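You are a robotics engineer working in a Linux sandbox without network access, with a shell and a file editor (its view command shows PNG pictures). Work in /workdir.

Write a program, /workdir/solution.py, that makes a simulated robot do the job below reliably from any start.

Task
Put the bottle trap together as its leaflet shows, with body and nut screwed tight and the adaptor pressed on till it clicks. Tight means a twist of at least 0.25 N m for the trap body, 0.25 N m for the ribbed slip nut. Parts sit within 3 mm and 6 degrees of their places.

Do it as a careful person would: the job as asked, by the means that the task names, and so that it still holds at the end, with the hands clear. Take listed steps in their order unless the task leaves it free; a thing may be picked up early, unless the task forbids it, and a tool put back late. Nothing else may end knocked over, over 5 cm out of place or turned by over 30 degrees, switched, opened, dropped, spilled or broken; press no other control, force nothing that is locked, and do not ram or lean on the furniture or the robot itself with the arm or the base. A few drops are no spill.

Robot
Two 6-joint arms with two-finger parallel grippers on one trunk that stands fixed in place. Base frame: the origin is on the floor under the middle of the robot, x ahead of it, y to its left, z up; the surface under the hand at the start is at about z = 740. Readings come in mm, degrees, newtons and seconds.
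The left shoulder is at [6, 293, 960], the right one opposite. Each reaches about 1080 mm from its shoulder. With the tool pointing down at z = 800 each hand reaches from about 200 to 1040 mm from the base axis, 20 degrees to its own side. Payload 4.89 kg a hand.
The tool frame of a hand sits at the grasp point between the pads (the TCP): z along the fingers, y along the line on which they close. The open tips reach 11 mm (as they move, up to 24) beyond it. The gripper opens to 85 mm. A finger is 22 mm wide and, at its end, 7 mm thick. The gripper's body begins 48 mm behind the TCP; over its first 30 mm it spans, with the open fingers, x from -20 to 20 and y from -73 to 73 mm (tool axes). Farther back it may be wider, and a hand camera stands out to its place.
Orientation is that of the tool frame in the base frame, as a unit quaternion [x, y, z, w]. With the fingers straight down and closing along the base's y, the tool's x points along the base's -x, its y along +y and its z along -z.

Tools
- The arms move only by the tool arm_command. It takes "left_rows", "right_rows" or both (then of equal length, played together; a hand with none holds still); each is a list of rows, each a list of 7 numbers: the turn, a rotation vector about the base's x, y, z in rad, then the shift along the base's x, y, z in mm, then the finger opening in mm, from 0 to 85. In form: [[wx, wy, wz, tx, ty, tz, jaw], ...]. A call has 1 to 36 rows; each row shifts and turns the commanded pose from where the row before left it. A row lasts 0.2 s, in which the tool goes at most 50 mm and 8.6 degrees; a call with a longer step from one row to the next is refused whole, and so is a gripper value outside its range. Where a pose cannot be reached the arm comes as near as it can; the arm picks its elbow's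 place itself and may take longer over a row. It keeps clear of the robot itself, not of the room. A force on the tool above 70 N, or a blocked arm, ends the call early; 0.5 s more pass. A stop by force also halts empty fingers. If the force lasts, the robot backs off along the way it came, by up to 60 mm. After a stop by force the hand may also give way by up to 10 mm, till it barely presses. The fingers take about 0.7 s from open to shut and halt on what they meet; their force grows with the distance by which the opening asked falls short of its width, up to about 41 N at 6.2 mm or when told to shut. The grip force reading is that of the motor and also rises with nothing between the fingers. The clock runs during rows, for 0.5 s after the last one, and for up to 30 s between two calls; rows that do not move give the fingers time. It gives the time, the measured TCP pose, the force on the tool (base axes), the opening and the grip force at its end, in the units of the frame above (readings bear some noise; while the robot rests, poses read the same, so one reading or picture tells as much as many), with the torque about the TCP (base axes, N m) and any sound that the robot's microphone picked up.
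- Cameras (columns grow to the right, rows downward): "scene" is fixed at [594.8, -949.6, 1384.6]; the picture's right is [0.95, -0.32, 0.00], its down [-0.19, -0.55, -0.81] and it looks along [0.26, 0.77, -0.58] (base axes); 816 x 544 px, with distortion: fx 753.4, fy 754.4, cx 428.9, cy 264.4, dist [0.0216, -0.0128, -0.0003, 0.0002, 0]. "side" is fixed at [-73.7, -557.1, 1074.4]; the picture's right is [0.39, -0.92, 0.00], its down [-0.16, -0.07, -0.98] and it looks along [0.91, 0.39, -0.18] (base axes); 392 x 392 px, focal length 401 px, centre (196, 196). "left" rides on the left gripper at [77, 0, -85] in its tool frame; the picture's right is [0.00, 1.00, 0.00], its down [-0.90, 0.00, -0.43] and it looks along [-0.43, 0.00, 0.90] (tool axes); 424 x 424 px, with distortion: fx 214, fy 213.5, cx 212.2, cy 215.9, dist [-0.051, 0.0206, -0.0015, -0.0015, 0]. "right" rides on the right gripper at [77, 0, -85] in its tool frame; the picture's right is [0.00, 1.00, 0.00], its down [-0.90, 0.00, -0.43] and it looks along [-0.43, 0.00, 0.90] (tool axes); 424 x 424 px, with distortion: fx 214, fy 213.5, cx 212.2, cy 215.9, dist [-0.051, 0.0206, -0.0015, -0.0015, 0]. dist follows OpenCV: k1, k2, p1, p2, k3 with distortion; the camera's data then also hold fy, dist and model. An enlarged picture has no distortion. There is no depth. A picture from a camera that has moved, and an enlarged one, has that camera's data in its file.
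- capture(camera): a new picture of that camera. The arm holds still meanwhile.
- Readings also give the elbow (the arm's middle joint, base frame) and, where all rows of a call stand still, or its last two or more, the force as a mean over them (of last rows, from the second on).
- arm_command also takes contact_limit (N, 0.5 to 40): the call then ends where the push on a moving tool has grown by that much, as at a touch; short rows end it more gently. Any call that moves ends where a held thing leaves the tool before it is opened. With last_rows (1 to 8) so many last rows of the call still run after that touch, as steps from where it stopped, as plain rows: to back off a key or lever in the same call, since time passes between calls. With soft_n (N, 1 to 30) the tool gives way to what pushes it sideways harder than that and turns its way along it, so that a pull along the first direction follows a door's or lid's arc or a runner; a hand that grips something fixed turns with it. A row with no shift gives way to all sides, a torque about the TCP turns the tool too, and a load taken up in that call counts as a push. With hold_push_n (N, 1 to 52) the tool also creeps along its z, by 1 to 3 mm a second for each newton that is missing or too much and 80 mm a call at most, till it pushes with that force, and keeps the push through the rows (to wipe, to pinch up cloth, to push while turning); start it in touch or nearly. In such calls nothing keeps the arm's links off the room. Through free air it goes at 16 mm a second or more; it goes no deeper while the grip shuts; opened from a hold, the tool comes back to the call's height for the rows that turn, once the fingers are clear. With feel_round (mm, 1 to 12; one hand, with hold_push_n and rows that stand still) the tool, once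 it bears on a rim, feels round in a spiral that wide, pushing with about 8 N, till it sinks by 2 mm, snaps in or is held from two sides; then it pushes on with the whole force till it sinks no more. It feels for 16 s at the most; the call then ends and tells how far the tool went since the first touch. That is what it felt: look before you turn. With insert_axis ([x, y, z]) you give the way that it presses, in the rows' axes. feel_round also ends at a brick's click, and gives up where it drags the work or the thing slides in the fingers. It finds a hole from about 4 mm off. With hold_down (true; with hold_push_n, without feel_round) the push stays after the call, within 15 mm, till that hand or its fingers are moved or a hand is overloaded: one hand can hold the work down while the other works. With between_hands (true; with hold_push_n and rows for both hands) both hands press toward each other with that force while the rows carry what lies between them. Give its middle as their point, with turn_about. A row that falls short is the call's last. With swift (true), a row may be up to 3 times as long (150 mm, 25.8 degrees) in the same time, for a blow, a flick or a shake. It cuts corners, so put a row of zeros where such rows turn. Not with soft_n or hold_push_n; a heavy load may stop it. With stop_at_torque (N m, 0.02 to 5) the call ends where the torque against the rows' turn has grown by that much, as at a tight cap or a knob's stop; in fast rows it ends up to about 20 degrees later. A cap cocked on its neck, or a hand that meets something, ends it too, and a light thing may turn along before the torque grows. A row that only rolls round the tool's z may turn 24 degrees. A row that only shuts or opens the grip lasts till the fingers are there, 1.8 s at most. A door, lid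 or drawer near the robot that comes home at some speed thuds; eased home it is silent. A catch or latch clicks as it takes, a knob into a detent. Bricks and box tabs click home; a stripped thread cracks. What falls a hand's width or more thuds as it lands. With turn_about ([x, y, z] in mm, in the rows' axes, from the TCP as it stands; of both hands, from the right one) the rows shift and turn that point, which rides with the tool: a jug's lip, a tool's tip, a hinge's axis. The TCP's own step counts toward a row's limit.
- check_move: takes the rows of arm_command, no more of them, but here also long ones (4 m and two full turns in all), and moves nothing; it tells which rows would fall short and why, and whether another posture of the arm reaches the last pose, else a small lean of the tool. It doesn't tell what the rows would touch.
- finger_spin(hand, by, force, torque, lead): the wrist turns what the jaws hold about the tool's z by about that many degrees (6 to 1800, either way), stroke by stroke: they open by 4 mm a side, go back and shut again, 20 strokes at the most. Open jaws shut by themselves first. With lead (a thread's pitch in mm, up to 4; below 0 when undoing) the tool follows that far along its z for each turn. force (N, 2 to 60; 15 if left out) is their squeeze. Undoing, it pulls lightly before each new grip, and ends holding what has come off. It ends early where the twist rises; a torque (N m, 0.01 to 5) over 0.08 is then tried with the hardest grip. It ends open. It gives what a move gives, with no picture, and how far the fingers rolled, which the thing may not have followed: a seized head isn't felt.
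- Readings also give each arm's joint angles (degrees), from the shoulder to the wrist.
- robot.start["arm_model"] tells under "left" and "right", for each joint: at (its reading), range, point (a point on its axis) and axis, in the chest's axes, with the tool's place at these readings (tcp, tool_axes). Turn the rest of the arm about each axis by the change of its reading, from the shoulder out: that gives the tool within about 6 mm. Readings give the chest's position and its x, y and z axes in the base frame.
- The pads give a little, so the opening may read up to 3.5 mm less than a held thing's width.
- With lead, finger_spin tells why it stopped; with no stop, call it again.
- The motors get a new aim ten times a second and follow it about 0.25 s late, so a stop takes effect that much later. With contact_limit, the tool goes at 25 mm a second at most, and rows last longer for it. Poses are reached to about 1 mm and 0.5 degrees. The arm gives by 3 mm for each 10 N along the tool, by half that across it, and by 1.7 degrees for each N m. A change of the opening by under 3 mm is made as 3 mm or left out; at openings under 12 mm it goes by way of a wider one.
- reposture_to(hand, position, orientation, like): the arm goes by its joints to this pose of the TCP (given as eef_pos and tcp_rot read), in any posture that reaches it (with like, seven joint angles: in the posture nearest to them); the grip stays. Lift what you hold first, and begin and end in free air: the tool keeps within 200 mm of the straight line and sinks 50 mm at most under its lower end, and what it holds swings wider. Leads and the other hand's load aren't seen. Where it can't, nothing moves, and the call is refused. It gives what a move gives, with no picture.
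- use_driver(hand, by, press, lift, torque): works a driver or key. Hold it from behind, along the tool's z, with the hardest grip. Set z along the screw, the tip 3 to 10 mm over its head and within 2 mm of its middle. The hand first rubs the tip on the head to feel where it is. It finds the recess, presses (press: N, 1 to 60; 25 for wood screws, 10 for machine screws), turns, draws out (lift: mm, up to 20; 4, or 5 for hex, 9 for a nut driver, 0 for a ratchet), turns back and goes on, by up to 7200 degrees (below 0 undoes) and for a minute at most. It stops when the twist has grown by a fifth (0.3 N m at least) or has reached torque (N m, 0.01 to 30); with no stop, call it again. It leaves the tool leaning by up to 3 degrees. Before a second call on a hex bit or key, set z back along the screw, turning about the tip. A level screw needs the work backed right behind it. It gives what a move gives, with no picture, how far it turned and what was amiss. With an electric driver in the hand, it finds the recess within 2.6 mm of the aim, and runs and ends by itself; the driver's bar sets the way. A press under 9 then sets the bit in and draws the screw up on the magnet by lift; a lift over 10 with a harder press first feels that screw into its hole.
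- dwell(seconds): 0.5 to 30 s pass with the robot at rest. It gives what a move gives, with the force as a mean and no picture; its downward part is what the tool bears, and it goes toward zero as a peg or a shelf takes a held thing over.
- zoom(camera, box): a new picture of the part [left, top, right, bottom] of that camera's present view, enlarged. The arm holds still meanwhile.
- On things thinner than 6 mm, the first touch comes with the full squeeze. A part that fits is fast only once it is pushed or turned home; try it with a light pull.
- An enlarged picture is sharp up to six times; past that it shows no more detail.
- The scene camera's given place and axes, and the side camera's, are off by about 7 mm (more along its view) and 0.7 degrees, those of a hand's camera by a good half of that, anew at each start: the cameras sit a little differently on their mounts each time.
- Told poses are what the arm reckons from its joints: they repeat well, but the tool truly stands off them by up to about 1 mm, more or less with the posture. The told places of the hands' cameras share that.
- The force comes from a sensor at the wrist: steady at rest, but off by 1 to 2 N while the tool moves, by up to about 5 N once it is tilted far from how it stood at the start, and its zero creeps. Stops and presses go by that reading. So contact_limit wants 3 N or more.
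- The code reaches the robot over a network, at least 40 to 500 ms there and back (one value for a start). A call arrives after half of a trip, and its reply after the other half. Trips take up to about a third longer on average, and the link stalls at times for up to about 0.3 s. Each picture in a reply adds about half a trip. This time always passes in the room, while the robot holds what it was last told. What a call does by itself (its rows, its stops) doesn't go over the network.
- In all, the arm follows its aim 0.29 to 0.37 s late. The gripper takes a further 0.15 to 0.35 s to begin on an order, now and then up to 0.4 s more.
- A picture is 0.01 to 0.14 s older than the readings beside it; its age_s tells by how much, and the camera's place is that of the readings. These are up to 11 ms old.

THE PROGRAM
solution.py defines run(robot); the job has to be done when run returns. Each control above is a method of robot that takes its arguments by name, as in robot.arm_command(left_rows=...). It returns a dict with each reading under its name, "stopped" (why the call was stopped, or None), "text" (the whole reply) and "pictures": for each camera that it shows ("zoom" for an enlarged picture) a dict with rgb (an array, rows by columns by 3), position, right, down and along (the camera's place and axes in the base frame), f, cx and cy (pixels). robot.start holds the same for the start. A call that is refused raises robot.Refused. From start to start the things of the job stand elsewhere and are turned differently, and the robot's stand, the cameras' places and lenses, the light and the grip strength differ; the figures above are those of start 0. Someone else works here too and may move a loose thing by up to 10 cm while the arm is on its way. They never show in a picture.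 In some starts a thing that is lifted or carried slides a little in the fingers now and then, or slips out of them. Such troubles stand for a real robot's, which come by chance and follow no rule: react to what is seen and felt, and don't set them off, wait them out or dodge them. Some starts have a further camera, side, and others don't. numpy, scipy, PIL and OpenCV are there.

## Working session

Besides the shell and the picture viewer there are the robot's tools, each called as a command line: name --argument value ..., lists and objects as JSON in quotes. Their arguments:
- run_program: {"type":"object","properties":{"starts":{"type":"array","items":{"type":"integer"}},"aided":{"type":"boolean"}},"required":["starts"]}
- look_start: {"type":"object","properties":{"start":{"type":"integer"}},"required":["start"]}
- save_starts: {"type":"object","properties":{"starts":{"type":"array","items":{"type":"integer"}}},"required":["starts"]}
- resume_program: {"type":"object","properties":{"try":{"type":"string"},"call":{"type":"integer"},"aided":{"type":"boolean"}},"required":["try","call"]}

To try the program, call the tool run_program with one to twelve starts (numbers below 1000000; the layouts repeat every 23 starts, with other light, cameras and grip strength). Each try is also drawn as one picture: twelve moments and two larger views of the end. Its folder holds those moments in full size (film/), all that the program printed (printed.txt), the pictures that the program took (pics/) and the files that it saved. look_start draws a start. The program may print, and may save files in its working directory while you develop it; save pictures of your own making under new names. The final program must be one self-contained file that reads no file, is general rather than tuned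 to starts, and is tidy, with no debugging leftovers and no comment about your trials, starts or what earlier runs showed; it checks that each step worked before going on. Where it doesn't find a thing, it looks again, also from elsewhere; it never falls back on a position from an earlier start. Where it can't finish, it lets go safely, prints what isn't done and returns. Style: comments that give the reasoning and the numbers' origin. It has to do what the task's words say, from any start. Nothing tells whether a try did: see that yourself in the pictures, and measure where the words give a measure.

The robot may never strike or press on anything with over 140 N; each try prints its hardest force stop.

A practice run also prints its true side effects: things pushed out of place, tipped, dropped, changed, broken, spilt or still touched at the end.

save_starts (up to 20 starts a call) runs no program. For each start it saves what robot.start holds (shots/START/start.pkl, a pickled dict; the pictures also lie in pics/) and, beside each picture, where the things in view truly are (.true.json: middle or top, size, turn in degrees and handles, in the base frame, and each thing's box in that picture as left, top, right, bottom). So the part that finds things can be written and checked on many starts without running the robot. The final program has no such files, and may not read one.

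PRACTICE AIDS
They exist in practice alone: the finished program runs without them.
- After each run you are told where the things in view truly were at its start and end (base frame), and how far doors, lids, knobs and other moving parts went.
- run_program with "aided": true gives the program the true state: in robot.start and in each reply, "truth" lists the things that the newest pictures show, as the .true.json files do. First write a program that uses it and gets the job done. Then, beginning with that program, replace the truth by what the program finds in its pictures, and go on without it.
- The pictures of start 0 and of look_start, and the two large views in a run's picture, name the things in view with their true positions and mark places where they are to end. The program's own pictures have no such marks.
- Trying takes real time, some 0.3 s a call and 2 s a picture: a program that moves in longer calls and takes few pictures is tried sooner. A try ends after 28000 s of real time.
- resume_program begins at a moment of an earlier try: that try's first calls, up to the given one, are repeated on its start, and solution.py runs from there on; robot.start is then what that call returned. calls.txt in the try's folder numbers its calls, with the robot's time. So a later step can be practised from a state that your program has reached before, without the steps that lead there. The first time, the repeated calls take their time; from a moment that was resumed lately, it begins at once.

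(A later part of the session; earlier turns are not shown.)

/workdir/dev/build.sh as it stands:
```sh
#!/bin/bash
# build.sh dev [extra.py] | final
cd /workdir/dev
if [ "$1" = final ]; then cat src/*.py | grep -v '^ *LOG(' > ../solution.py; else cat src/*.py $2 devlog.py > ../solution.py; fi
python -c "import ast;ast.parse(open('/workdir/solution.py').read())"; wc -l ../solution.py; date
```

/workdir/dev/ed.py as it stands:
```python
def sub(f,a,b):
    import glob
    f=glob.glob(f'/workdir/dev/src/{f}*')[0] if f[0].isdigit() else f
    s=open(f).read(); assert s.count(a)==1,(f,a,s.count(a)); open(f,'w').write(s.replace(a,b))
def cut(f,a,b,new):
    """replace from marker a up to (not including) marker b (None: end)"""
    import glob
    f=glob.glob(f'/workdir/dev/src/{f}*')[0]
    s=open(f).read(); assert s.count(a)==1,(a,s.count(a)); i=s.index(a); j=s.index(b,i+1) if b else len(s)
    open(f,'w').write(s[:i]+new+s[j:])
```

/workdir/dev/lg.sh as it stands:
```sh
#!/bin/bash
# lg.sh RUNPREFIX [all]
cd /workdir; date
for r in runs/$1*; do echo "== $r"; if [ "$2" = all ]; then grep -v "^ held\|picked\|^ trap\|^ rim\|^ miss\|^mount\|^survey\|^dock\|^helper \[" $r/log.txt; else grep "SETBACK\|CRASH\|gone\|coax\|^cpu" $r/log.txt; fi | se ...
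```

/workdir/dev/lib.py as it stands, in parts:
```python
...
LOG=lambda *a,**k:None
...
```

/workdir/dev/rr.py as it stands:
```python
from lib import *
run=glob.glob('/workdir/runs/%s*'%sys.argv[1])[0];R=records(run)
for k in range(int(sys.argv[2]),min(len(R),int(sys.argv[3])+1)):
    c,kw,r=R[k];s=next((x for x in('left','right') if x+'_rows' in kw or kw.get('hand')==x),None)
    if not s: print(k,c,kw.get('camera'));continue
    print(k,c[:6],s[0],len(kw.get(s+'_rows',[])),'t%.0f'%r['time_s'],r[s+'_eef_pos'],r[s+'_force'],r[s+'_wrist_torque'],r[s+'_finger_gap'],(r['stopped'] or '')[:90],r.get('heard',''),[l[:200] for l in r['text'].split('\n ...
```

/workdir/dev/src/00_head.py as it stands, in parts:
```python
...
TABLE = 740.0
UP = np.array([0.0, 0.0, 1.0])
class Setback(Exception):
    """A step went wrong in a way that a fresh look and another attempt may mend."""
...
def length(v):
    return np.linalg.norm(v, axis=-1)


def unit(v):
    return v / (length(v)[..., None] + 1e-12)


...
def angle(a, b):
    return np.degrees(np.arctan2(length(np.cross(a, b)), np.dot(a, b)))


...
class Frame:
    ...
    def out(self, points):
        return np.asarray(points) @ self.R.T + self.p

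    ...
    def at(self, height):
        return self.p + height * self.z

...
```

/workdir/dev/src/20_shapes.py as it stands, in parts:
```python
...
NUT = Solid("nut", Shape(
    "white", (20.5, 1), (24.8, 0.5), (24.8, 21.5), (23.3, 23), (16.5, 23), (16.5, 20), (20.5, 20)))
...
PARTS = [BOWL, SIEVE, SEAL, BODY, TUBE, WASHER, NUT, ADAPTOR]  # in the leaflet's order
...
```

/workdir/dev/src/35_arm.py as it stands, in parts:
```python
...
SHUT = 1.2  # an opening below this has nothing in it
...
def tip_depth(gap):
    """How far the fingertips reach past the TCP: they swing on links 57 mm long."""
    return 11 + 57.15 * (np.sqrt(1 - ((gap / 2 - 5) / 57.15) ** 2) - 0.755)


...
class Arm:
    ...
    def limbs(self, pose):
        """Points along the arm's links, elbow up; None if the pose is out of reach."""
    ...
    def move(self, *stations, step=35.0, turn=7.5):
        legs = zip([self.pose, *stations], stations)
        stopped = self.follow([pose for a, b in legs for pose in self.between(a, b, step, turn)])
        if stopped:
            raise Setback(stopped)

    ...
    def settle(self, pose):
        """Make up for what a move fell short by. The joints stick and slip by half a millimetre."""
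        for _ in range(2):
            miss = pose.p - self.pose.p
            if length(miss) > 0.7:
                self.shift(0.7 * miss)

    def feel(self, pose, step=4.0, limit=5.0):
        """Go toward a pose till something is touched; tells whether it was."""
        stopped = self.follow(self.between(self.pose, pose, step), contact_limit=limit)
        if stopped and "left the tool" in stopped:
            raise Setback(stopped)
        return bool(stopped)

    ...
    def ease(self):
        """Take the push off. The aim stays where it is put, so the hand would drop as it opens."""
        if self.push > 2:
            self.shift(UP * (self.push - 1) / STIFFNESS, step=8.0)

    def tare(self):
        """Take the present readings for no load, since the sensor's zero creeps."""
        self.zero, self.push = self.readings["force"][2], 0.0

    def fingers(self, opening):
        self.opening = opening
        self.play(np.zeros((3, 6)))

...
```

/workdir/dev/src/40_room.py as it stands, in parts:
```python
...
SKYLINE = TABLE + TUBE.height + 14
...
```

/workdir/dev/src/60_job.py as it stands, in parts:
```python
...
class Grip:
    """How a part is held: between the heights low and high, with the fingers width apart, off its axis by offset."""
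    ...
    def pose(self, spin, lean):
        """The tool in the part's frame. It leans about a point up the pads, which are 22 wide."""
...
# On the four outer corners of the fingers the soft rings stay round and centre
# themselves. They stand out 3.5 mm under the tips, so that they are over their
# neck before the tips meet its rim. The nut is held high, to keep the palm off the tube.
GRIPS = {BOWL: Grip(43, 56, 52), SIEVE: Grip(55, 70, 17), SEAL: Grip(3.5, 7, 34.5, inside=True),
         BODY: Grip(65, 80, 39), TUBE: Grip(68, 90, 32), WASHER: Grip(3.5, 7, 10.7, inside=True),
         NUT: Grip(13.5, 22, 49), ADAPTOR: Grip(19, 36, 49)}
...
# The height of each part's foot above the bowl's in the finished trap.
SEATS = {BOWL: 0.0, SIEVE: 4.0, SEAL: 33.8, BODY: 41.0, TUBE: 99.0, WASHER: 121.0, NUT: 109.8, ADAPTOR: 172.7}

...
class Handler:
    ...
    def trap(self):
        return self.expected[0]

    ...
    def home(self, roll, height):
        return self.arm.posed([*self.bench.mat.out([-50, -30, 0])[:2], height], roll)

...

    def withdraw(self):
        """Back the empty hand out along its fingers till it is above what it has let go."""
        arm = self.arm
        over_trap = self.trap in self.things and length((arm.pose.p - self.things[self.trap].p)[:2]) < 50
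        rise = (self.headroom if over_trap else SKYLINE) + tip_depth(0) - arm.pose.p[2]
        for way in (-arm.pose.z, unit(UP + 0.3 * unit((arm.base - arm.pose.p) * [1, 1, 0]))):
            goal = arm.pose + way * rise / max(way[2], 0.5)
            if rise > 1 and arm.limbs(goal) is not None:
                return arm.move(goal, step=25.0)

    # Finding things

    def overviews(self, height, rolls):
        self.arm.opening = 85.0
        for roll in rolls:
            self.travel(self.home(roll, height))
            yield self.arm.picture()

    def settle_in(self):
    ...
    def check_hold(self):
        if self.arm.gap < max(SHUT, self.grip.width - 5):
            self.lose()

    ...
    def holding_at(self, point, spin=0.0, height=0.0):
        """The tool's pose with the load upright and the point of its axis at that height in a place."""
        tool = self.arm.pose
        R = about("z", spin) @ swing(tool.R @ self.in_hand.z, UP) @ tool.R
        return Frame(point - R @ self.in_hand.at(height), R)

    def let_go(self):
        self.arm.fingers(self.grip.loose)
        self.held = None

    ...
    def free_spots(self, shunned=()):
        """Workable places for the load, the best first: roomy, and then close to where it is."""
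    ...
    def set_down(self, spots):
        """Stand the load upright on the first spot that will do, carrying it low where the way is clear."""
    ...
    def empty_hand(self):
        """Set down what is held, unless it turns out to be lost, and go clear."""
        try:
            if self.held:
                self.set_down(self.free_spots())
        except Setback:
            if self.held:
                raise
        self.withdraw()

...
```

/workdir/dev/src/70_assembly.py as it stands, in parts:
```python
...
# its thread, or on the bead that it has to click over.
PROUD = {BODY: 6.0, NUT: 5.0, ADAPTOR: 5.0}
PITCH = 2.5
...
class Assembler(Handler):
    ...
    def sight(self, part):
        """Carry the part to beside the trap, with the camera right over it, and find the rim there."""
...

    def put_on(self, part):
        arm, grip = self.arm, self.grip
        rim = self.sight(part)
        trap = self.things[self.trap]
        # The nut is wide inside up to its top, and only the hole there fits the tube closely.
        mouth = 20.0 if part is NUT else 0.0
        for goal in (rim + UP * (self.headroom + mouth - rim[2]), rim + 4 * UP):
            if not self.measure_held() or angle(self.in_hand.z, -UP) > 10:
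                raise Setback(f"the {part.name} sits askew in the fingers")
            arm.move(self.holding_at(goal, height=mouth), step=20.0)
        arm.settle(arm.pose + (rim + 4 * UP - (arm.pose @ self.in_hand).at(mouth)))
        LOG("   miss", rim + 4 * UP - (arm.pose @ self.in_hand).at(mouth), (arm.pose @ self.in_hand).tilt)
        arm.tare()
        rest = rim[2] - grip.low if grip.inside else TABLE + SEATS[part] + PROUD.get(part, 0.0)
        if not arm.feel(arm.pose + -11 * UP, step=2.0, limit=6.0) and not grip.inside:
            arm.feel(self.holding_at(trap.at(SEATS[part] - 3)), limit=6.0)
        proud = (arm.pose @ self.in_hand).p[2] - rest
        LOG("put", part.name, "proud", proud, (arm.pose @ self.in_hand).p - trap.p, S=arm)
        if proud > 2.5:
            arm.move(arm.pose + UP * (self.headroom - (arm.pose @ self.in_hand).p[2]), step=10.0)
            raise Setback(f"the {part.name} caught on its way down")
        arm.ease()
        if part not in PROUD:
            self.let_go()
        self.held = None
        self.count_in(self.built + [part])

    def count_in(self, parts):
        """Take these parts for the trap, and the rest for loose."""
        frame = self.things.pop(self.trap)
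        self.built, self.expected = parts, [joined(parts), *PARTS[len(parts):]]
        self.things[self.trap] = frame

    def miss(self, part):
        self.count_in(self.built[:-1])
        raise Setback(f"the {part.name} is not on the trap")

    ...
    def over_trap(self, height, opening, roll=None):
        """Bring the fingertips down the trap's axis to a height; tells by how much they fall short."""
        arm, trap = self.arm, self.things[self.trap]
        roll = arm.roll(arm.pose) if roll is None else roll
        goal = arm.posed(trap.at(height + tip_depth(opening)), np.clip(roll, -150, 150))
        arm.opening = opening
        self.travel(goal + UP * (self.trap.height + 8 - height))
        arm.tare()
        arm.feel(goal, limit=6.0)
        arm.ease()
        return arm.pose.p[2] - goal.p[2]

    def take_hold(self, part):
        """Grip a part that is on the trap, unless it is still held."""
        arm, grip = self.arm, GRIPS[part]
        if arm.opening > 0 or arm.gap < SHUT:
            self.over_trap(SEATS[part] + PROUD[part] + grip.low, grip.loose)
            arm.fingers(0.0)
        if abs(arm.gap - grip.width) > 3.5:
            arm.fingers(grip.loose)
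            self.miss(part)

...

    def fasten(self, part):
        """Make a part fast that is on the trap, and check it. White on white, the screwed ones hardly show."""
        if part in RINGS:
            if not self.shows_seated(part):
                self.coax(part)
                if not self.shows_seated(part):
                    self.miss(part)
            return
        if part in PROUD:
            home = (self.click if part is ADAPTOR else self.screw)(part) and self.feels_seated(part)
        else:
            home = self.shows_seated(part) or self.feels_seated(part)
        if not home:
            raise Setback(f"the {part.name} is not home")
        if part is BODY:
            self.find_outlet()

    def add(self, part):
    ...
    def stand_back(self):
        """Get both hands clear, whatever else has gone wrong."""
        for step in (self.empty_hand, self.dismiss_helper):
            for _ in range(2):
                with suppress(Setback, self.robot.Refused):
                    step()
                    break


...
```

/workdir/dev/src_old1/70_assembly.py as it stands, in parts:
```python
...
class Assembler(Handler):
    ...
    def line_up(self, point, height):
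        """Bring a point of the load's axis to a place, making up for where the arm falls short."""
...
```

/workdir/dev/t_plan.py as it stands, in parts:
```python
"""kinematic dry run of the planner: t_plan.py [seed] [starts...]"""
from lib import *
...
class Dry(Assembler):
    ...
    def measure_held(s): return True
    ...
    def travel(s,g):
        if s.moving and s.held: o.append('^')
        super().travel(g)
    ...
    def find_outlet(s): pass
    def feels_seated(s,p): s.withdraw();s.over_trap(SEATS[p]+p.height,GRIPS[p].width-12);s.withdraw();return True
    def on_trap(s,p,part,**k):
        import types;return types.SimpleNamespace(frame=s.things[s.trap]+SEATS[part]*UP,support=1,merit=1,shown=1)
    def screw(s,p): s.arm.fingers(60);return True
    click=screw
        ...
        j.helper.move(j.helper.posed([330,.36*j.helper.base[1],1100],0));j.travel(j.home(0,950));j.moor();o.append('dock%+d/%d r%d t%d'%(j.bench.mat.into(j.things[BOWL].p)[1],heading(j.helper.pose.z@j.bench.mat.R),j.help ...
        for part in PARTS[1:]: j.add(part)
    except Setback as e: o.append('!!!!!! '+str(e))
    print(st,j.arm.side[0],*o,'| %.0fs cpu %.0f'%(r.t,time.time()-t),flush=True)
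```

```bash
cd /workdir/dev; ./lg.sh 030 all
```

```text
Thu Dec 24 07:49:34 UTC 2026
== runs/030_start38
set down adaptor [ 814.95 -119.47 739.02] 0.14 | #30 t69 z781.0 F[-0.4, 0.5, 4.7] g48.0/35  
set down bowl [ 687.88 -135.36 739.81] 0.24 | #44 t93 z804.2 F[0.1, 0.7, 1] g51.1/34  touch 
helper | #52 t115 z756.4 F[0.3, 2, 1.1] g52.0/34   {bowl [689, -135] y-158.0 t0 [740, 796]}
put sieve proud -1.27 [ 0.49 -0.34 2.73] | #69 t142 z826.6 F[0.4, -0.2, 1.4] g16.8/35  touch 
 seat sieve 0.28 0.60 0.63 0.11 {sieve [689, -134] y-102.0 t0 [744, 814]}
set down seal [ 886.91 -188.95 739.88] 0.12 | #85 t167 z766.7 F[-0.8, 0.2, 4.3] g5.5/33  
SETBACK the seal is not in the fingers | #97 t188 z873.6 F[1.1, 0.9, 0.3] g24.8/0   {seal [887, -190] y128.0 t0 [740, 747]}
 seeking ['seal']
SETBACK the seal is not in the fingers | #110 t205 z873.7 F[0.9, 0, 0.2] g24.0/0   {seal [887, -189] y128.0 t0 [740, 747]}
 seeking ['seal']
put seal proud -1.02 [ 0.07 0.65 51.18] | #128 t228 z818.7 F[-0.2, 0, 4.8] g37.9/0  
 seat seal 0.25 0.61 0.53 -0.56 {seal [689, -135] y128.0 t0 [774, 781]}
set down body [ 902.33 -230.84 739.52] 0.15 | #145 t253 z831.0 F[-0.1, -1.2, 3.3] g38.9/34  
put body proud -0.53 [ 0.22 -0.41 46.47] | #162 t281 z880.1 F[0.3, 0.3, 0] g38.4/35  touch 
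spin OK 725.00 None 876.80 {bowl [689, -134] y-159.0 t0 [740, 796]} {body [686, -148] y-103.0 t0 [781, 861]}
 gauge body -0.76 | #167 t351 z884.6 F[0.4, 0.3, 1] g27.6/0  touch  {body [686, -148] y-103.0 t0 [781, 861]}
 outlet (0.52 -103.24) {body [686, -148] y-103.0 t0 [781, 861]}
put tube proud 19.37 [ 0.61 0.22 118.37] | #187 t375 z950.3 F[-0.6, 0, 1.8] g30.8/35  touch 
SETBACK the tube caught on its way down | #188 t376 z966.8 F[0.9, 0.2, -0.4] g30.8/35   {tube [690, -133] y-60.0 t0 [875, 965]}
set down tube [785.01 -35.29 739.53] 0.09 | #194 t382 z831.4 F[-0.2, -0.2, 4.8] g30.8/34  
put tube proud -0.77 [-0.01 -0.41 98.23] | #215 t411 z926.5 F[-0.6, 0.6, 0.6] g30.8/35  touch 
 seat tube 0.21 0.62 0.89 -0.53 {tube [689, -134] y-75.0 t0 [839, 929]}
put washer proud -0.02 [ -0.6 0.01 185.05] | #234 t436 z953.6 F[0.3, 0.7, 1.9] g13.7/0  touch 
 seat washer 0.51 0.59 0.54 -0.69 {washer [689, -134] y105.0 t0 [861, 868]}
set down nut [826.86 -19.67 739.7 ] 0.37 | #251 t458 z777.0 F[-1.1, 0.5, 4] g49.2/35  
put nut proud -0.31 [ 0.06 0.43 114.49] | #267 t484 z889.5 F[1, 1.2, 0.6] g48.8/33  touch 
spin OK 731.00 None 884.60 {bowl [689, -134] y-160.0 t0 [740, 796]} {nut [689, -134] y129.0 t0 [849, 872]}
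 gauge nut -1.58 | #273 t557 z894.6 F[-0.7, -0.2, 2.7] g37.2/0   {nut [689, -133] y129.0 t0 [849, 872]}
put adaptor proud -0.73 [ 0.14 0.52 176.97] | #291 t581 z958.8 F[0.1, 0.7, -0.2] g47.5/34  touch 
 push | #292 t583 z958.2 F[-1.4, -0.7, 13.1] g47.5/34  
 push | #293 t585 z953.7 F[-1.8, -0.4, 18.6] g47.5/34  {'heard': 'snap'}
 gauge adaptor -0.38 | #298 t592 z971.7 F[0.1, 0.5, 1.4] g36.8/0  touch  {adaptor [688, -134] y18.0 t0 [913, 949]}
cpu 59.48
== runs/030_start40
set down bowl [474.85 304.65 740.11] 0.19 | #28 t71 z804.3 F[-0.3, 0.5, 0.9] g52.0/36  touch 
 gone bowl None
SETBACK something has been moved | #37 t83 z930.5 F[-0.2, 0.4, -0.6] g68.8/0   {bowl [526, 332] y128.0 t0 [740, 796]}
set down bowl [474.61 305.07 740.17] 0.16 | #49 t116 z804.2 F[-0.1, 0.3, 0.7] g51.6/35  touch 
helper | #57 t136 z758.5 F[3, -1.1, -2.4] g52.0/35   {bowl [475, 306] y128.0 t0 [740, 796]}
set down sieve [723.43 362.18 740.1 ] 0.21 | #69 t152 z820.8 F[-0.1, 0.4, 3.7] g16.8/36  
put sieve proud -0.08 [ 1.02 -0.2 3.92] | #85 t179 z824.6 F[0.2, 0.1, 1.2] g16.8/36  touch 
 seat sieve 0.36 0.62 0.60 0.69 {sieve [475, 306] y174.0 t0 [744, 814]}
set down seal [723.22 401.93 739.86] 0.05 | #99 t202 z768.8 F[0.6, 0.3, 1.1] g2.8/31  touch 
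put seal proud -1.32 [ 0.24 -0.43 51.5 ] | #115 t226 z818.4 F[-0.1, 0.1, 1.9] g37.6/0  touch 
 seat seal 0.22 0.75 0.53 0.14 {seal [475, 306] y-42.0 t0 [774, 781]}
set down body [762.46 402.19 740.06] 0.40 | #131 t250 z829.7 F[0.5, 0.5, 1.4] g39.2/34  touch 
put body proud 0.24 [ 0.24 -0.23 47.24] | #147 t276 z875.3 F[0, 0.4, 0.9] g40.0/36  touch 
spin OK 742.00 None 871.00 {bowl [475, 306] y128.0 t0 [740, 796]} {body [461, 309] y166.0 t0 [781, 861]}
 gauge body -0.86 | #152 t345 z884.5 F[0.3, 0.4, 1.2] g27.2/0  touch  {body [461, 309] y166.0 t0 [781, 861]}
 outlet (0.59 166.05) {body [461, 309] y166.0 t0 [781, 861]}
put tube proud -0.27 [-0.1 -0.14 98.73] | #175 t373 z931.0 F[0.2, 0.7, 1.6] g31.6/36  touch 
 seat tube 0.29 0.63 0.89 -0.12 {tube [474, 306] y-22.0 t0 [839, 929]}
put washer proud -1.12 [ -1.71 0.11 184.4 ] | #195 t400 z952.6 F[-0.4, 0.1, 5.6] g13.6/0  
 seat washer 0.49 0.55 0.56 0.40 {washer [475, 306] y11.0 t0 [861, 868]}
put nut proud 0.13 [ -0.33 0.07 114.93] | #217 t431 z890.1 F[0.5, 0.3, 1.5] g48.4/34  touch 
spin OK 742.00 None 885.00 {bowl [474, 306] y128.0 t0 [740, 796]} {nut [474, 306] y117.0 t0 [849, 872]}
 gauge nut -1.98 | #222 t506 z894.2 F[-0.1, 0.2, 1.3] g37.2/0  touch  {nut [474, 306] y117.0 t0 [849, 872]}
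put adaptor proud -0.36 [ 0.77 0.6 177.34] | #238 t534 z958.4 F[0.2, 0.4, 0.7] g48.8/36  touch 
 push | #239 t536 z957.7 F[-0.8, -0.3, 15] g48.8/36  
 push | #240 t537 z953.3 F[-1.7, -0.4, 22.1] g48.8/35  {'heard': 'snap'}
 gauge adaptor -0.58 | #245 t545 z971.5 F[-0.5, 0.5, 2] g37.6/0  touch  {adaptor [474, 306] y-158.0 t0 [913, 949]}
cpu 61.93
```

View /workdir/runs/030_start40/film.png

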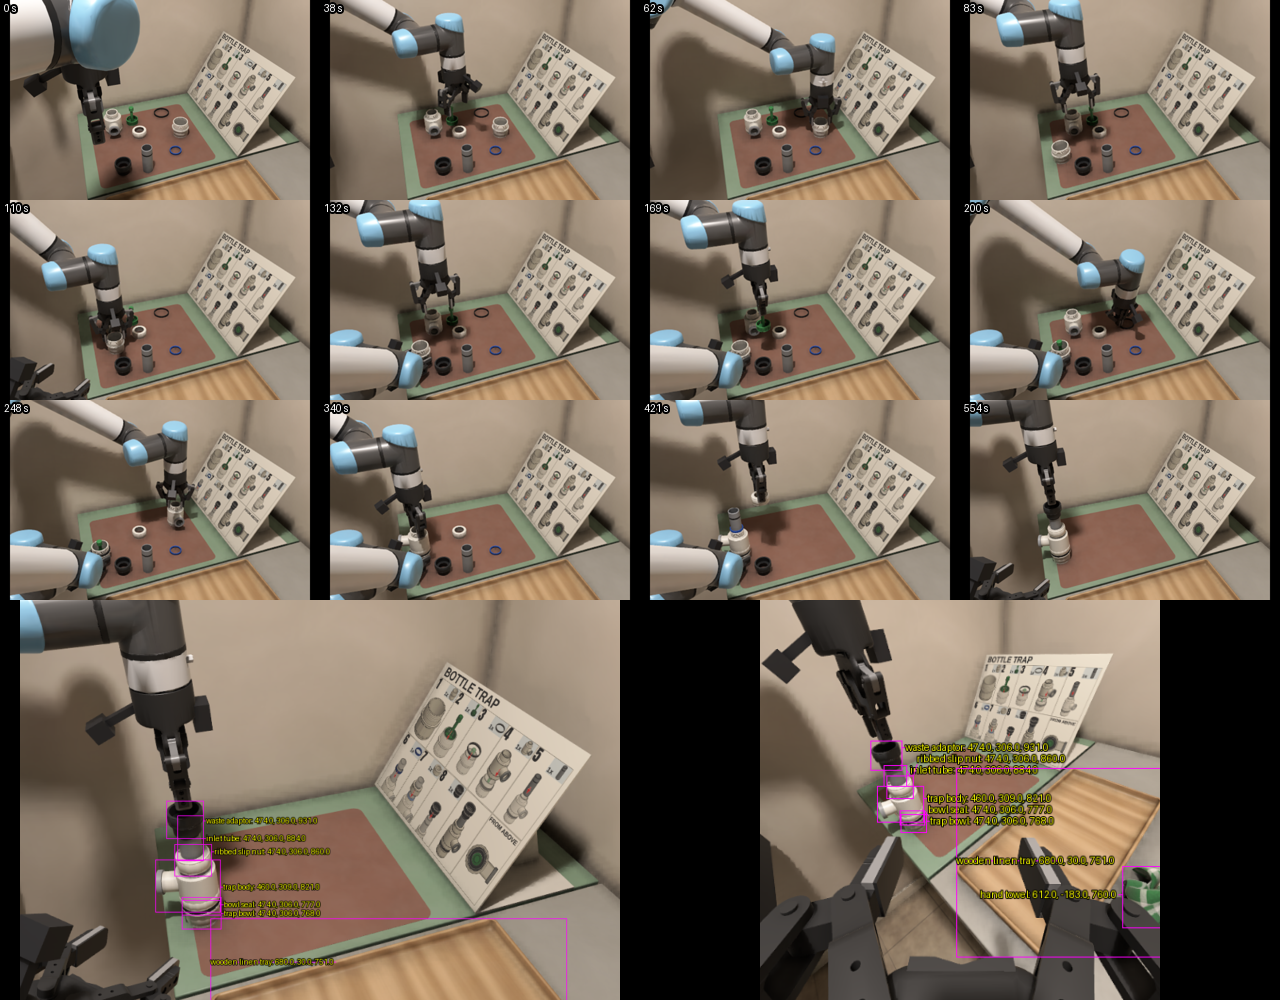

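```bash
cd /workdir/dev; grep "picked seal\|held\|picked tube" ../runs/030_start38/log.txt | cut -c1-130; grep -B4 "put tube" ../runs/030_start38/log.txt | grep "rim\|miss"
```

```text
 held adaptor 0.61 0.61 moved [-0.59 0.08 0.66] axis [-0.04 0.02] v1
 held adaptor 0.61 0.61 moved [-0.3 0.08 0.21] axis [ 0.44 -0.2 ] v2
 held bowl 0.63 0.63 moved [ 0.07 -0.53 0.4 ] axis [-0.03 0.13] v3
 held bowl 0.65 0.65 moved [-0.06 -0.01 0.11] axis [-0.01 0.13] v4
 held sieve 0.63 0.43 moved [-0.64 0.48 4.27] axis [ 0.07 -0.03] v6
 held sieve 0.63 0.63 moved [ 0.04 -0.07 -0.27] axis [0.19 0. ] v7
picked seal [ 0.47 -0.13 -0.37] lean 0.00 roll 65.18 | #81 t161 z766.8 F[0.4, 0.1, 0.3] Tz0.00 g5.5/33  
picked seal [-0.4 0.18 -1.33] lean 0.00 roll 83.42 | #92 t178 z768.5 F[0.2, 0.4, 1.9] Tz0.01 g37.9/1  
 held seal 0.08 0.03 moved [-7.45 0.38 -5.12] axis [-9.08 0.34] v10
picked seal [-0.13 0.13 -1.35] lean 0.03 roll -51.65 | #105 t198 z768.5 F[1, 0.4, 1.7] Tz0.00 g37.2/0  
 held seal 0.08 0.04 moved [-6.35 0.51 -4.72] axis [-12.47 0.67] v12
picked seal [-0.05 -0.22 -0.25] lean 0.03 roll -51.71 | #118 t216 z767.4 F[0.3, 0.5, 0.2] Tz0.00 g37.9/0  
 held seal 0.60 0.60 moved [-1.28 -0.92 -0.08] axis [-0.56 1.2 ] v14
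 held seal 0.64 0.64 moved [-0.11 -0.07 0.18] axis [-0.41 1.33] v15
 held body 0.66 0.66 moved [-0.43 -0.37 0.6 ] axis [-30.55 0.18] v17
 held body 0.67 0.67 moved [-0.51 0.03 0.53] axis [-30.36 0.14] v18
 held body 0.64 0.64 moved [-0.23 0.81 0.82] axis [ 0.08 -0.05] v20
 held body 0.53 0.36 moved [2.96 0.08 4.89] axis [-2.58 -0.11] v21
picked tube [ 0.04 -0.2 0.62] lean 0.22 roll -2.45 | #179 t364 z831.3 F[0.7, 1.2, 0.7] Tz0.02 g30.8/35  
 held tube 0.72 0.72 moved [-0.26 -0.39 0.59] axis [0.01 0.05] v23
 held tube 0.71 0.71 moved [-0.39 -0.08 0.18] axis [0.18 0.11] v24
 held tube 0.72 0.72 moved [-0.03 -0. 0.08] axis [0.17 0.09] v25
 held tube 0.71 0.71 moved [ 0.34 0.14 -0.14] axis [0.02 0.02] v26
picked tube [ 0.27 -0.97 -0.47] lean 0.00 roll -48.88 | #204 t396 z832.4 F[0.6, 0.1, 0.4] Tz0.03 g30.8/35  
 held tube 0.71 0.37 moved [ 0.85 -0.81 -4.11] axis [-0.42 -0.06] v28
 held tube 0.70 0.70 moved [-0.22 0. 0.09] axis [-0.3 -0.06] v29
 held washer 0.73 0.63 moved [-0.39 0.73 -0.15] axis [-2.29 -2.64] v32
 held washer 0.77 0.77 moved [ 0.04 0.03 -0.03] axis [-2.43 -2.84] v33
 held nut 0.69 0.69 moved [0.25 0.61 0.31] axis [-7.72 0.22] v35
 held nut 0.69 0.69 moved [ 0.04 -0. -0.01] axis [-7.81 0.26] v36
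 held nut 0.64 0.64 moved [0.57 0.01 0.53] axis [-0.13 0.04] v38
 held nut 0.66 0.66 moved [-0.11 -0.02 0.03] axis [0.07 0.06] v39
 held adaptor 0.58 0.58 moved [-0.67 -0.29 0.65] axis [-0.01 -0.24] v41
 held adaptor 0.58 0.58 moved [-0.2 0.02 0.14] axis [ 0.21 -0.28] v42
 rim body 0.68 [ 0.06 -0.35 120.87] 0.12
 miss [-0.05 -0.56 0.2 ] 0.15
 rim body 0.68 [ 0.05 -0.53 120.9 ] 0.21
 miss [-0.36 -0.19 0.46] 0.45
```

```bash
cd /workdir/dev; grep -h -A3 "picked \(seal\|washer\)" ../runs/0{19,20,21,28,29,30}*/log.txt | grep "picked \(seal\|washer\)\|held \(seal\|washer\)" | sed 's/lean.*#//; s/Tz[-0-9.]*//' | cut -c1-110 | grep -v "g[2-5]\.[0-9]/"; python rr.py 030_start38 89 93; python rr.py 030_start38 103 106;python rr.py 030_start38 116 119
```

```text
picked seal [-0.68 0.96 0.2 ] 79 t146 z766.5 F[-0.3, -0.5, -0.2]  g36.0/0  
 held seal 0.58 0.45 moved [-2.06 1.05 3.39] axis [ 1.17 -0. ] v12
picked washer [0.03 0.36 0.66] 147 t301 z767.3 F[-0.1, -0.2, 0.2]  g12.4/0  
 held washer 0.70 0.55 moved [-1.53 0.53 3.56] axis [ 0.58 -0.41] v27
 held seal 0.62 0.62 moved [-0.79 -0.29 -1.14] axis [-0.31 1.01] v9
 held seal 0.61 0.61 moved [-0.02 0. -0.19] axis [-0. 1.04] v10
picked seal [ 0.4 -0.37 -0.13] 91 t177 z767.3 F[-0.4, -0.8, 0.2]  g37.4/0  
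 held seal 0.52 0.52 moved [-0.5 -0.53 -0.6 ] axis [-0.37 -0.2 ] v12
picked washer [-0.23 0.04 -0.5 ] 157 t331 z769.0 F[-0.7, -0.7, 1.3]  g13.7/0  
 held washer 0.77 0.77 moved [-0.64 -0.43 -0.4 ] axis [0.32 0.96] v24
 held seal 0.58 0.58 moved [-0.46 -0.43 -0.59] axis [0.71 1.22] v7
 held seal 0.61 0.61 moved [-0.08 -0.02 0.01] axis [1.09 1.2 ] v8
picked seal [ 0.38 -0.27 -0.03] 79 t190 z767.2 F[-0.2, -1.6, 0.6]  g37.6/0  
 held seal 0.56 0.56 moved [-0.29 -0.13 0.1 ] axis [-0.36 0.46] v10
 held washer 0.47 0.25 moved [-7.9 -0.41 11.7 ] axis [-30.2 -2.28] v21
 held washer 0.49 0.49 moved [0.18 0.08 0.12] axis [-30.37 -2.94] v22
picked washer [-0.54 -0.75 0.31] 157 t383 z768.2 F[-1.4, -1.4, 0]  g13.5/0  
 held washer 0.66 0.66 moved [-0.75 -0.58 -0.3 ] axis [-0.16 0.33] v24
picked seal [-0.25 -0.11 0.47] 88 t190 z766.7 F[0.8, 0.2, 0]  g37.4/0  
 held seal 0.60 0.60 moved [-0.26 0.31 0.04] axis [ 0.61 -0.04] v10
picked seal [0.08 0.04 0.07] 94 t180 z767.1 F[0.3, 0.5, 0.2]  g37.6/0  
 held seal 0.66 0.66 moved [-0.37 0.34 0.18] axis [-0.09 0.33] v10
picked seal [-0.4 0.18 -1.33] 92 t178 z768.5 F[0.2, 0.4, 1.9]  g37.9/1  
 held seal 0.08 0.03 moved [-7.45 0.38 -5.12] axis [-9.08 0.34] v10
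picked seal [-0.13 0.13 -1.35] 105 t198 z768.5 F[1, 0.4, 1.7]  g37.2/0  
 held seal 0.08 0.04 moved [-6.35 0.51 -4.72] axis [-12.47 0.67] v12
picked seal [-0.05 -0.22 -0.25] 118 t216 z767.4 F[0.3, 0.5, 0.2]  g37.9/0  
 held seal 0.60 0.60 moved [-1.28 -0.92 -0.08] axis [-0.56 1.2 ] v14
picked washer [-0.02 0.16 -0.31] 226 t426 z768.8 F[0.1, 0.4, 0.1]  g13.7/0  
 held washer 0.73 0.63 moved [-0.39 0.73 -0.15] axis [-2.29 -2.64] v32
picked seal [ 0.15 -0.11 0.47] 107 t213 z766.7 F[-0.2, 0.3, 0.1]  g37.6/0  
 held seal 0.78 0.78 moved [-0.12 0.03 0.09] axis [0.39 0.39] v12
picked washer [0.06 0.73 0.61] 187 t389 z767.9 F[0.2, 0.4, 1]  g13.6/0  
 held washer 0.75 0.75 moved [-0.11 0.85 0.23] axis [-0.48 0.46] v25
89 capture right
90 arm_co r 5 t175 [887.1, -189.4, 776.7] [0.1, 0.2, 0.3] [-0.03, 0.01, 0.03] 24.8   []
91 arm_co r 4 t177 [887.3, -189.3, 767.8] [0.5, 0.1, 0.8] [0.0, 0.07, 0.01] 24.8   []
92 arm_co r 3 t178 [887.2, -189.2, 768.5] [0.2, 0.4, 1.9] [0.0, 0.06, 0.01] 37.9   []
93 arm_co r 3 t180 [886.9, -189.4, 775.6] [0.3, 0.3, 0.1] [-0.02, 0.05, 0.01] 37.9   []
103 arm_co r 5 t195 [886.5, -188.5, 777.7] [0.3, 0.4, 0.3] [-0.05, 0.05, 0.01] 24.0   []
104 arm_co r 4 t197 [886.6, -188.6, 767.7] [0.2, 0.1, 0.8] [-0.03, 0.04, 0.02] 24.0   []
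105 arm_co r 3 t198 [886.8, -188.5, 768.5] [1.0, 0.4, 1.7] [-0.05, 0.12, 0.0] 37.2   []
106 arm_co r 3 t200 [886.5, -188.6, 775.1] [0.4, 0.2, 0.1] [-0.02, 0.06, 0.0] 37.2   []
116 arm_co r 5 t212 [886.3, -187.8, 778.3] [0.8, 0.2, 0.1] [-0.02, 0.13, 0.0] 24.0   []
117 arm_co r 4 t214 [886.6, -187.8, 767.4] [0.4, 0.6, 0.6] [-0.08, 0.05, 0.01] 24.0   []
118 arm_co r 3 t216 [886.6, -187.8, 767.4] [0.3, 0.5, 0.2] [-0.06, 0.03, 0.0] 37.9   []
119 arm_co r 3 t217 [886.7, -187.7, 774.9] [0.6, 0.1, -0.1] [0.0, 0.08, -0.02] 37.9   []
```

```bash
cd /workdir/dev; python - <<'E'
from ed import *
sub('60','SEAL: Grip(3.5, 7, 34.5','SEAL: Grip(2.7, 7, 34.5')
sub('60','WASHER: Grip(3.5, 7, 10.7','WASHER: Grip(3, 7, 10.7')
sub('60','They stand out 3.5 mm','They stand out 3 mm')
sub('60','NUT: 109.8','NUT: 108.8')
sub('70','NUT: 5.0','NUT: 6.0')
cut('70','    def put_on(','    def count_in(','''    def line_up(self, point):
        """Bring the load's mouth to a point. The nut is wide inside, and only the hole in its top fits the tube."""
        arm, mouth = self.arm, 20.0 if self.held is NUT else 0.0
        if not self.measure_held() or angle(self.in_hand.z, -UP) > 10:
            raise Setback(f"the {self.held.name} sits askew in the fingers")
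        point = point + UP * mouth * (length((arm.pose.p - point)[:2]) > 20)
        arm.move(self.holding_at(point, height=mouth), step=20.0)
        return arm.pose + (point - (arm.pose @ self.in_hand).at(mouth))

    def lower(self, rest):
        """Let the load down by touch; tells whether its foot came to that height.

        The hand gives way after each touch, which centres a part that only rubs.
        """
        arm = self.arm
        arm.tare()
        for _ in range(4):
            proud = (arm.pose @ self.in_hand).p[2] - rest
            touched = arm.feel(arm.pose + -min(proud + 3, 24) * self.things[self.trap].z, step=2.5, limit=6.0)
            LOG("put", self.held.name, "proud", (arm.pose @ self.in_hand).p[2] - rest, (arm.pose @ self.in_hand).p - self.things[self.trap].p, S=arm)
            if (arm.pose @ self.in_hand).p[2] - rest < (2.5 if touched else 0.5):
                arm.ease()
                return True
        return False

    def put_on(self, part):
        arm, grip = self.arm, self.grip
        rim = self.sight(part)
        self.line_up(rim + UP * (self.headroom - rim[2]))
        for _ in range(3):
            arm.settle(self.line_up(rim + 4 * UP))
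            above = arm.pose + 8 * UP
            if self.lower(rim[2] - grip.low if grip.inside else TABLE + SEATS[part] + PROUD.get(part, 0.0)):
                if part not in PROUD:
                    self.let_go()
                self.held = None
                return self.count_in(self.built + [part])
            arm.move(above, step=10.0)
        raise Setback(f"the {part.name} catches on its way down")

''')
sub('60','''            if self.held:
                self.set_down(self.free_spots())
        except''','''            if self.held:
                self.check_hold()
                self.withdraw()
                self.set_down(self.free_spots())
        except''')
cut('60','    def withdraw(','    # Finding things','''    def withdraw(self):
        """Back the hand out along its fingers till it is above what it has let go, or its load is off the trap."""
        arm = self.arm
        over_trap = self.trap in self.things and length((arm.pose.p - self.things[self.trap].p)[:2]) < 50
        if self.held:
            rise = (self.headroom - arm.pose.out(self.load)[:, 2].min()) * over_trap
        else:
            rise = (self.headroom if over_trap else SKYLINE) + tip_depth(0) - arm.pose.p[2]
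        for way in (-arm.pose.z, unit(UP + 0.3 * unit((arm.base - arm.pose.p) * [1, 1, 0]))):
            goal = arm.pose + way * rise / max(way[2], 0.5)
            if rise > 1 and arm.limbs(goal) is not None:
                return arm.move(goal, step=10.0 if self.held else 25.0)

''')
cut('70','    def take_hold(','    def screw(','''    def gauge(self, part):
        """How far a part stands above its seat, from the height at which the fingertips meet its top."""
        self.withdraw()
        proud = self.over_trap(SEATS[part] + part.height - 6, GRIPS[part].width - 12) - 6
        LOG("   gauge", part.name, proud, S=self.arm, T=(self.robot, part.name))
        self.withdraw()
        if proud < -3.5:
            self.miss(part)
        return proud

    def take_hold(self, part):
        """Grip a part that is on the trap, unless it is still held and has not slid."""
        arm, grip = self.arm, GRIPS[part]
        slid = arm.pose.at(tip_depth(grip.width))[2] - TABLE - SEATS[part] - PROUD[part] - grip.low
        if arm.opening > 0 or arm.gap < SHUT or abs(slid) > 2.5:
            arm.fingers(grip.loose)
            self.over_trap(SEATS[part] + self.gauge(part) + grip.low, grip.loose)
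            arm.fingers(0.0)
        if abs(arm.gap - grip.width) > 3.5:
            arm.fingers(grip.loose)
            self.miss(part)

''')
cut('70','    def feels_seated(','    def fasten(','')
sub('70','(part) and self.feels_seated(part)','(part) and self.gauge(part) < 1.5')
sub('70','or self.feels_seated(part)','or self.gauge(part) < 1.5')
sub('70','self.travel(goal + UP * (self.trap.height + 8 - height))','self.travel(goal + trap.z * (self.trap.height + 14 - height))')
sub('70','''        for step in (self.empty_hand, self.dismiss_helper):''','''        for step in (self.empty_hand, lambda: self.travel(self.home(0, TABLE + 330)), self.dismiss_helper):''')
sub('t_plan.py','def feels_seated(s,p): s.withdraw();s.over_trap(SEATS[p]+p.height,GRIPS[p].width-12);s.withdraw();return True','def gauge(s,p): s.withdraw();s.over_trap(SEATS[p]+p.height,GRIPS[p].width-12);s.withdraw();return 0')
sub('t_plan.py',"        for part in PARTS[1:]: j.add(part)\n","        for part in PARTS[1:]: j.add(part)\n        j.travel(j.home(0,TABLE+330))\n")
E
python t_plan.py 0 15 14 1; ./build.sh dev
```

```text
15 r nut8 bowl0 ^ dock+71/0 r-6 t179 seal0 body32 | 280s cpu 13
14 l bowl0 ^ dock-54/50 r-3 t108 seal0 washer32 nut32 | 281s cpu 17
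1 r bowl0 dock+18/0 r-4 t180 sieve8 seal0 ^ | 256s cpu 13
1698 ../solution.py
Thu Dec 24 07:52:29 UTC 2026
```

```bash
cd /workdir/dev; ls; wc -l src/*; cat build.sh; cat lg.sh
```

```text
St.pkl
V.pkl
ba.py
ba2.py
build.sh
common.py
det.pkl
devlog.py
ed.py
exp1.py
geofit.py
lg.sh
lib.py
m1.png
m2.png
mini.py
mont.py
ov0.png
ov1.png
ov2.png
ov3.png
overview.py
rect.py
rr.py
shapes_old.py
show.py
src
src_old1
src_old2
t_box.py
t_c16.py
t_cal.py
t_det.py
t_det2.py
t_gone.py
t_mat.py
t_out.py
t_plan.py
t_v.py
tri.py
v.py
x1.py
x2.py
   99 src/00_head.py
  132 src/20_shapes.py
  244 src/30_vision.py
  238 src/35_arm.py
  183 src/40_room.py
  335 src/60_job.py
  407 src/70_assembly.py
 1638 total
#!/bin/bash
# build.sh dev [extra.py] | final
cd /workdir/dev
if [ "$1" = final ]; then cat src/*.py | grep -v '^ *LOG(' > ../solution.py; else cat src/*.py $2 devlog.py > ../solution.py; fi
python -c "import ast;ast.parse(open('/workdir/solution.py').read())"; wc -l ../solution.py; date
#!/bin/bash
# lg.sh RUNPREFIX [all]
cd /workdir; date
for r in runs/$1*; do echo "== $r"; if [ "$2" = all ]; then grep -v "^ held\|picked\|^ trap\|^ rim\|^ miss\|^mount\|^survey\|^dock\|^helper \[" $r/log.txt; else grep "SETBACK\|CRASH\|gone\|coax\|^cpu" $r/log.txt; fi | sed 's/the force on the tool chang/touch/; s/the twist at the wrist rose to the torque asked for/OK/; s/ Tz[-0-9.]*//' | cut -c1-210 | head -${3:-50}; done
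```

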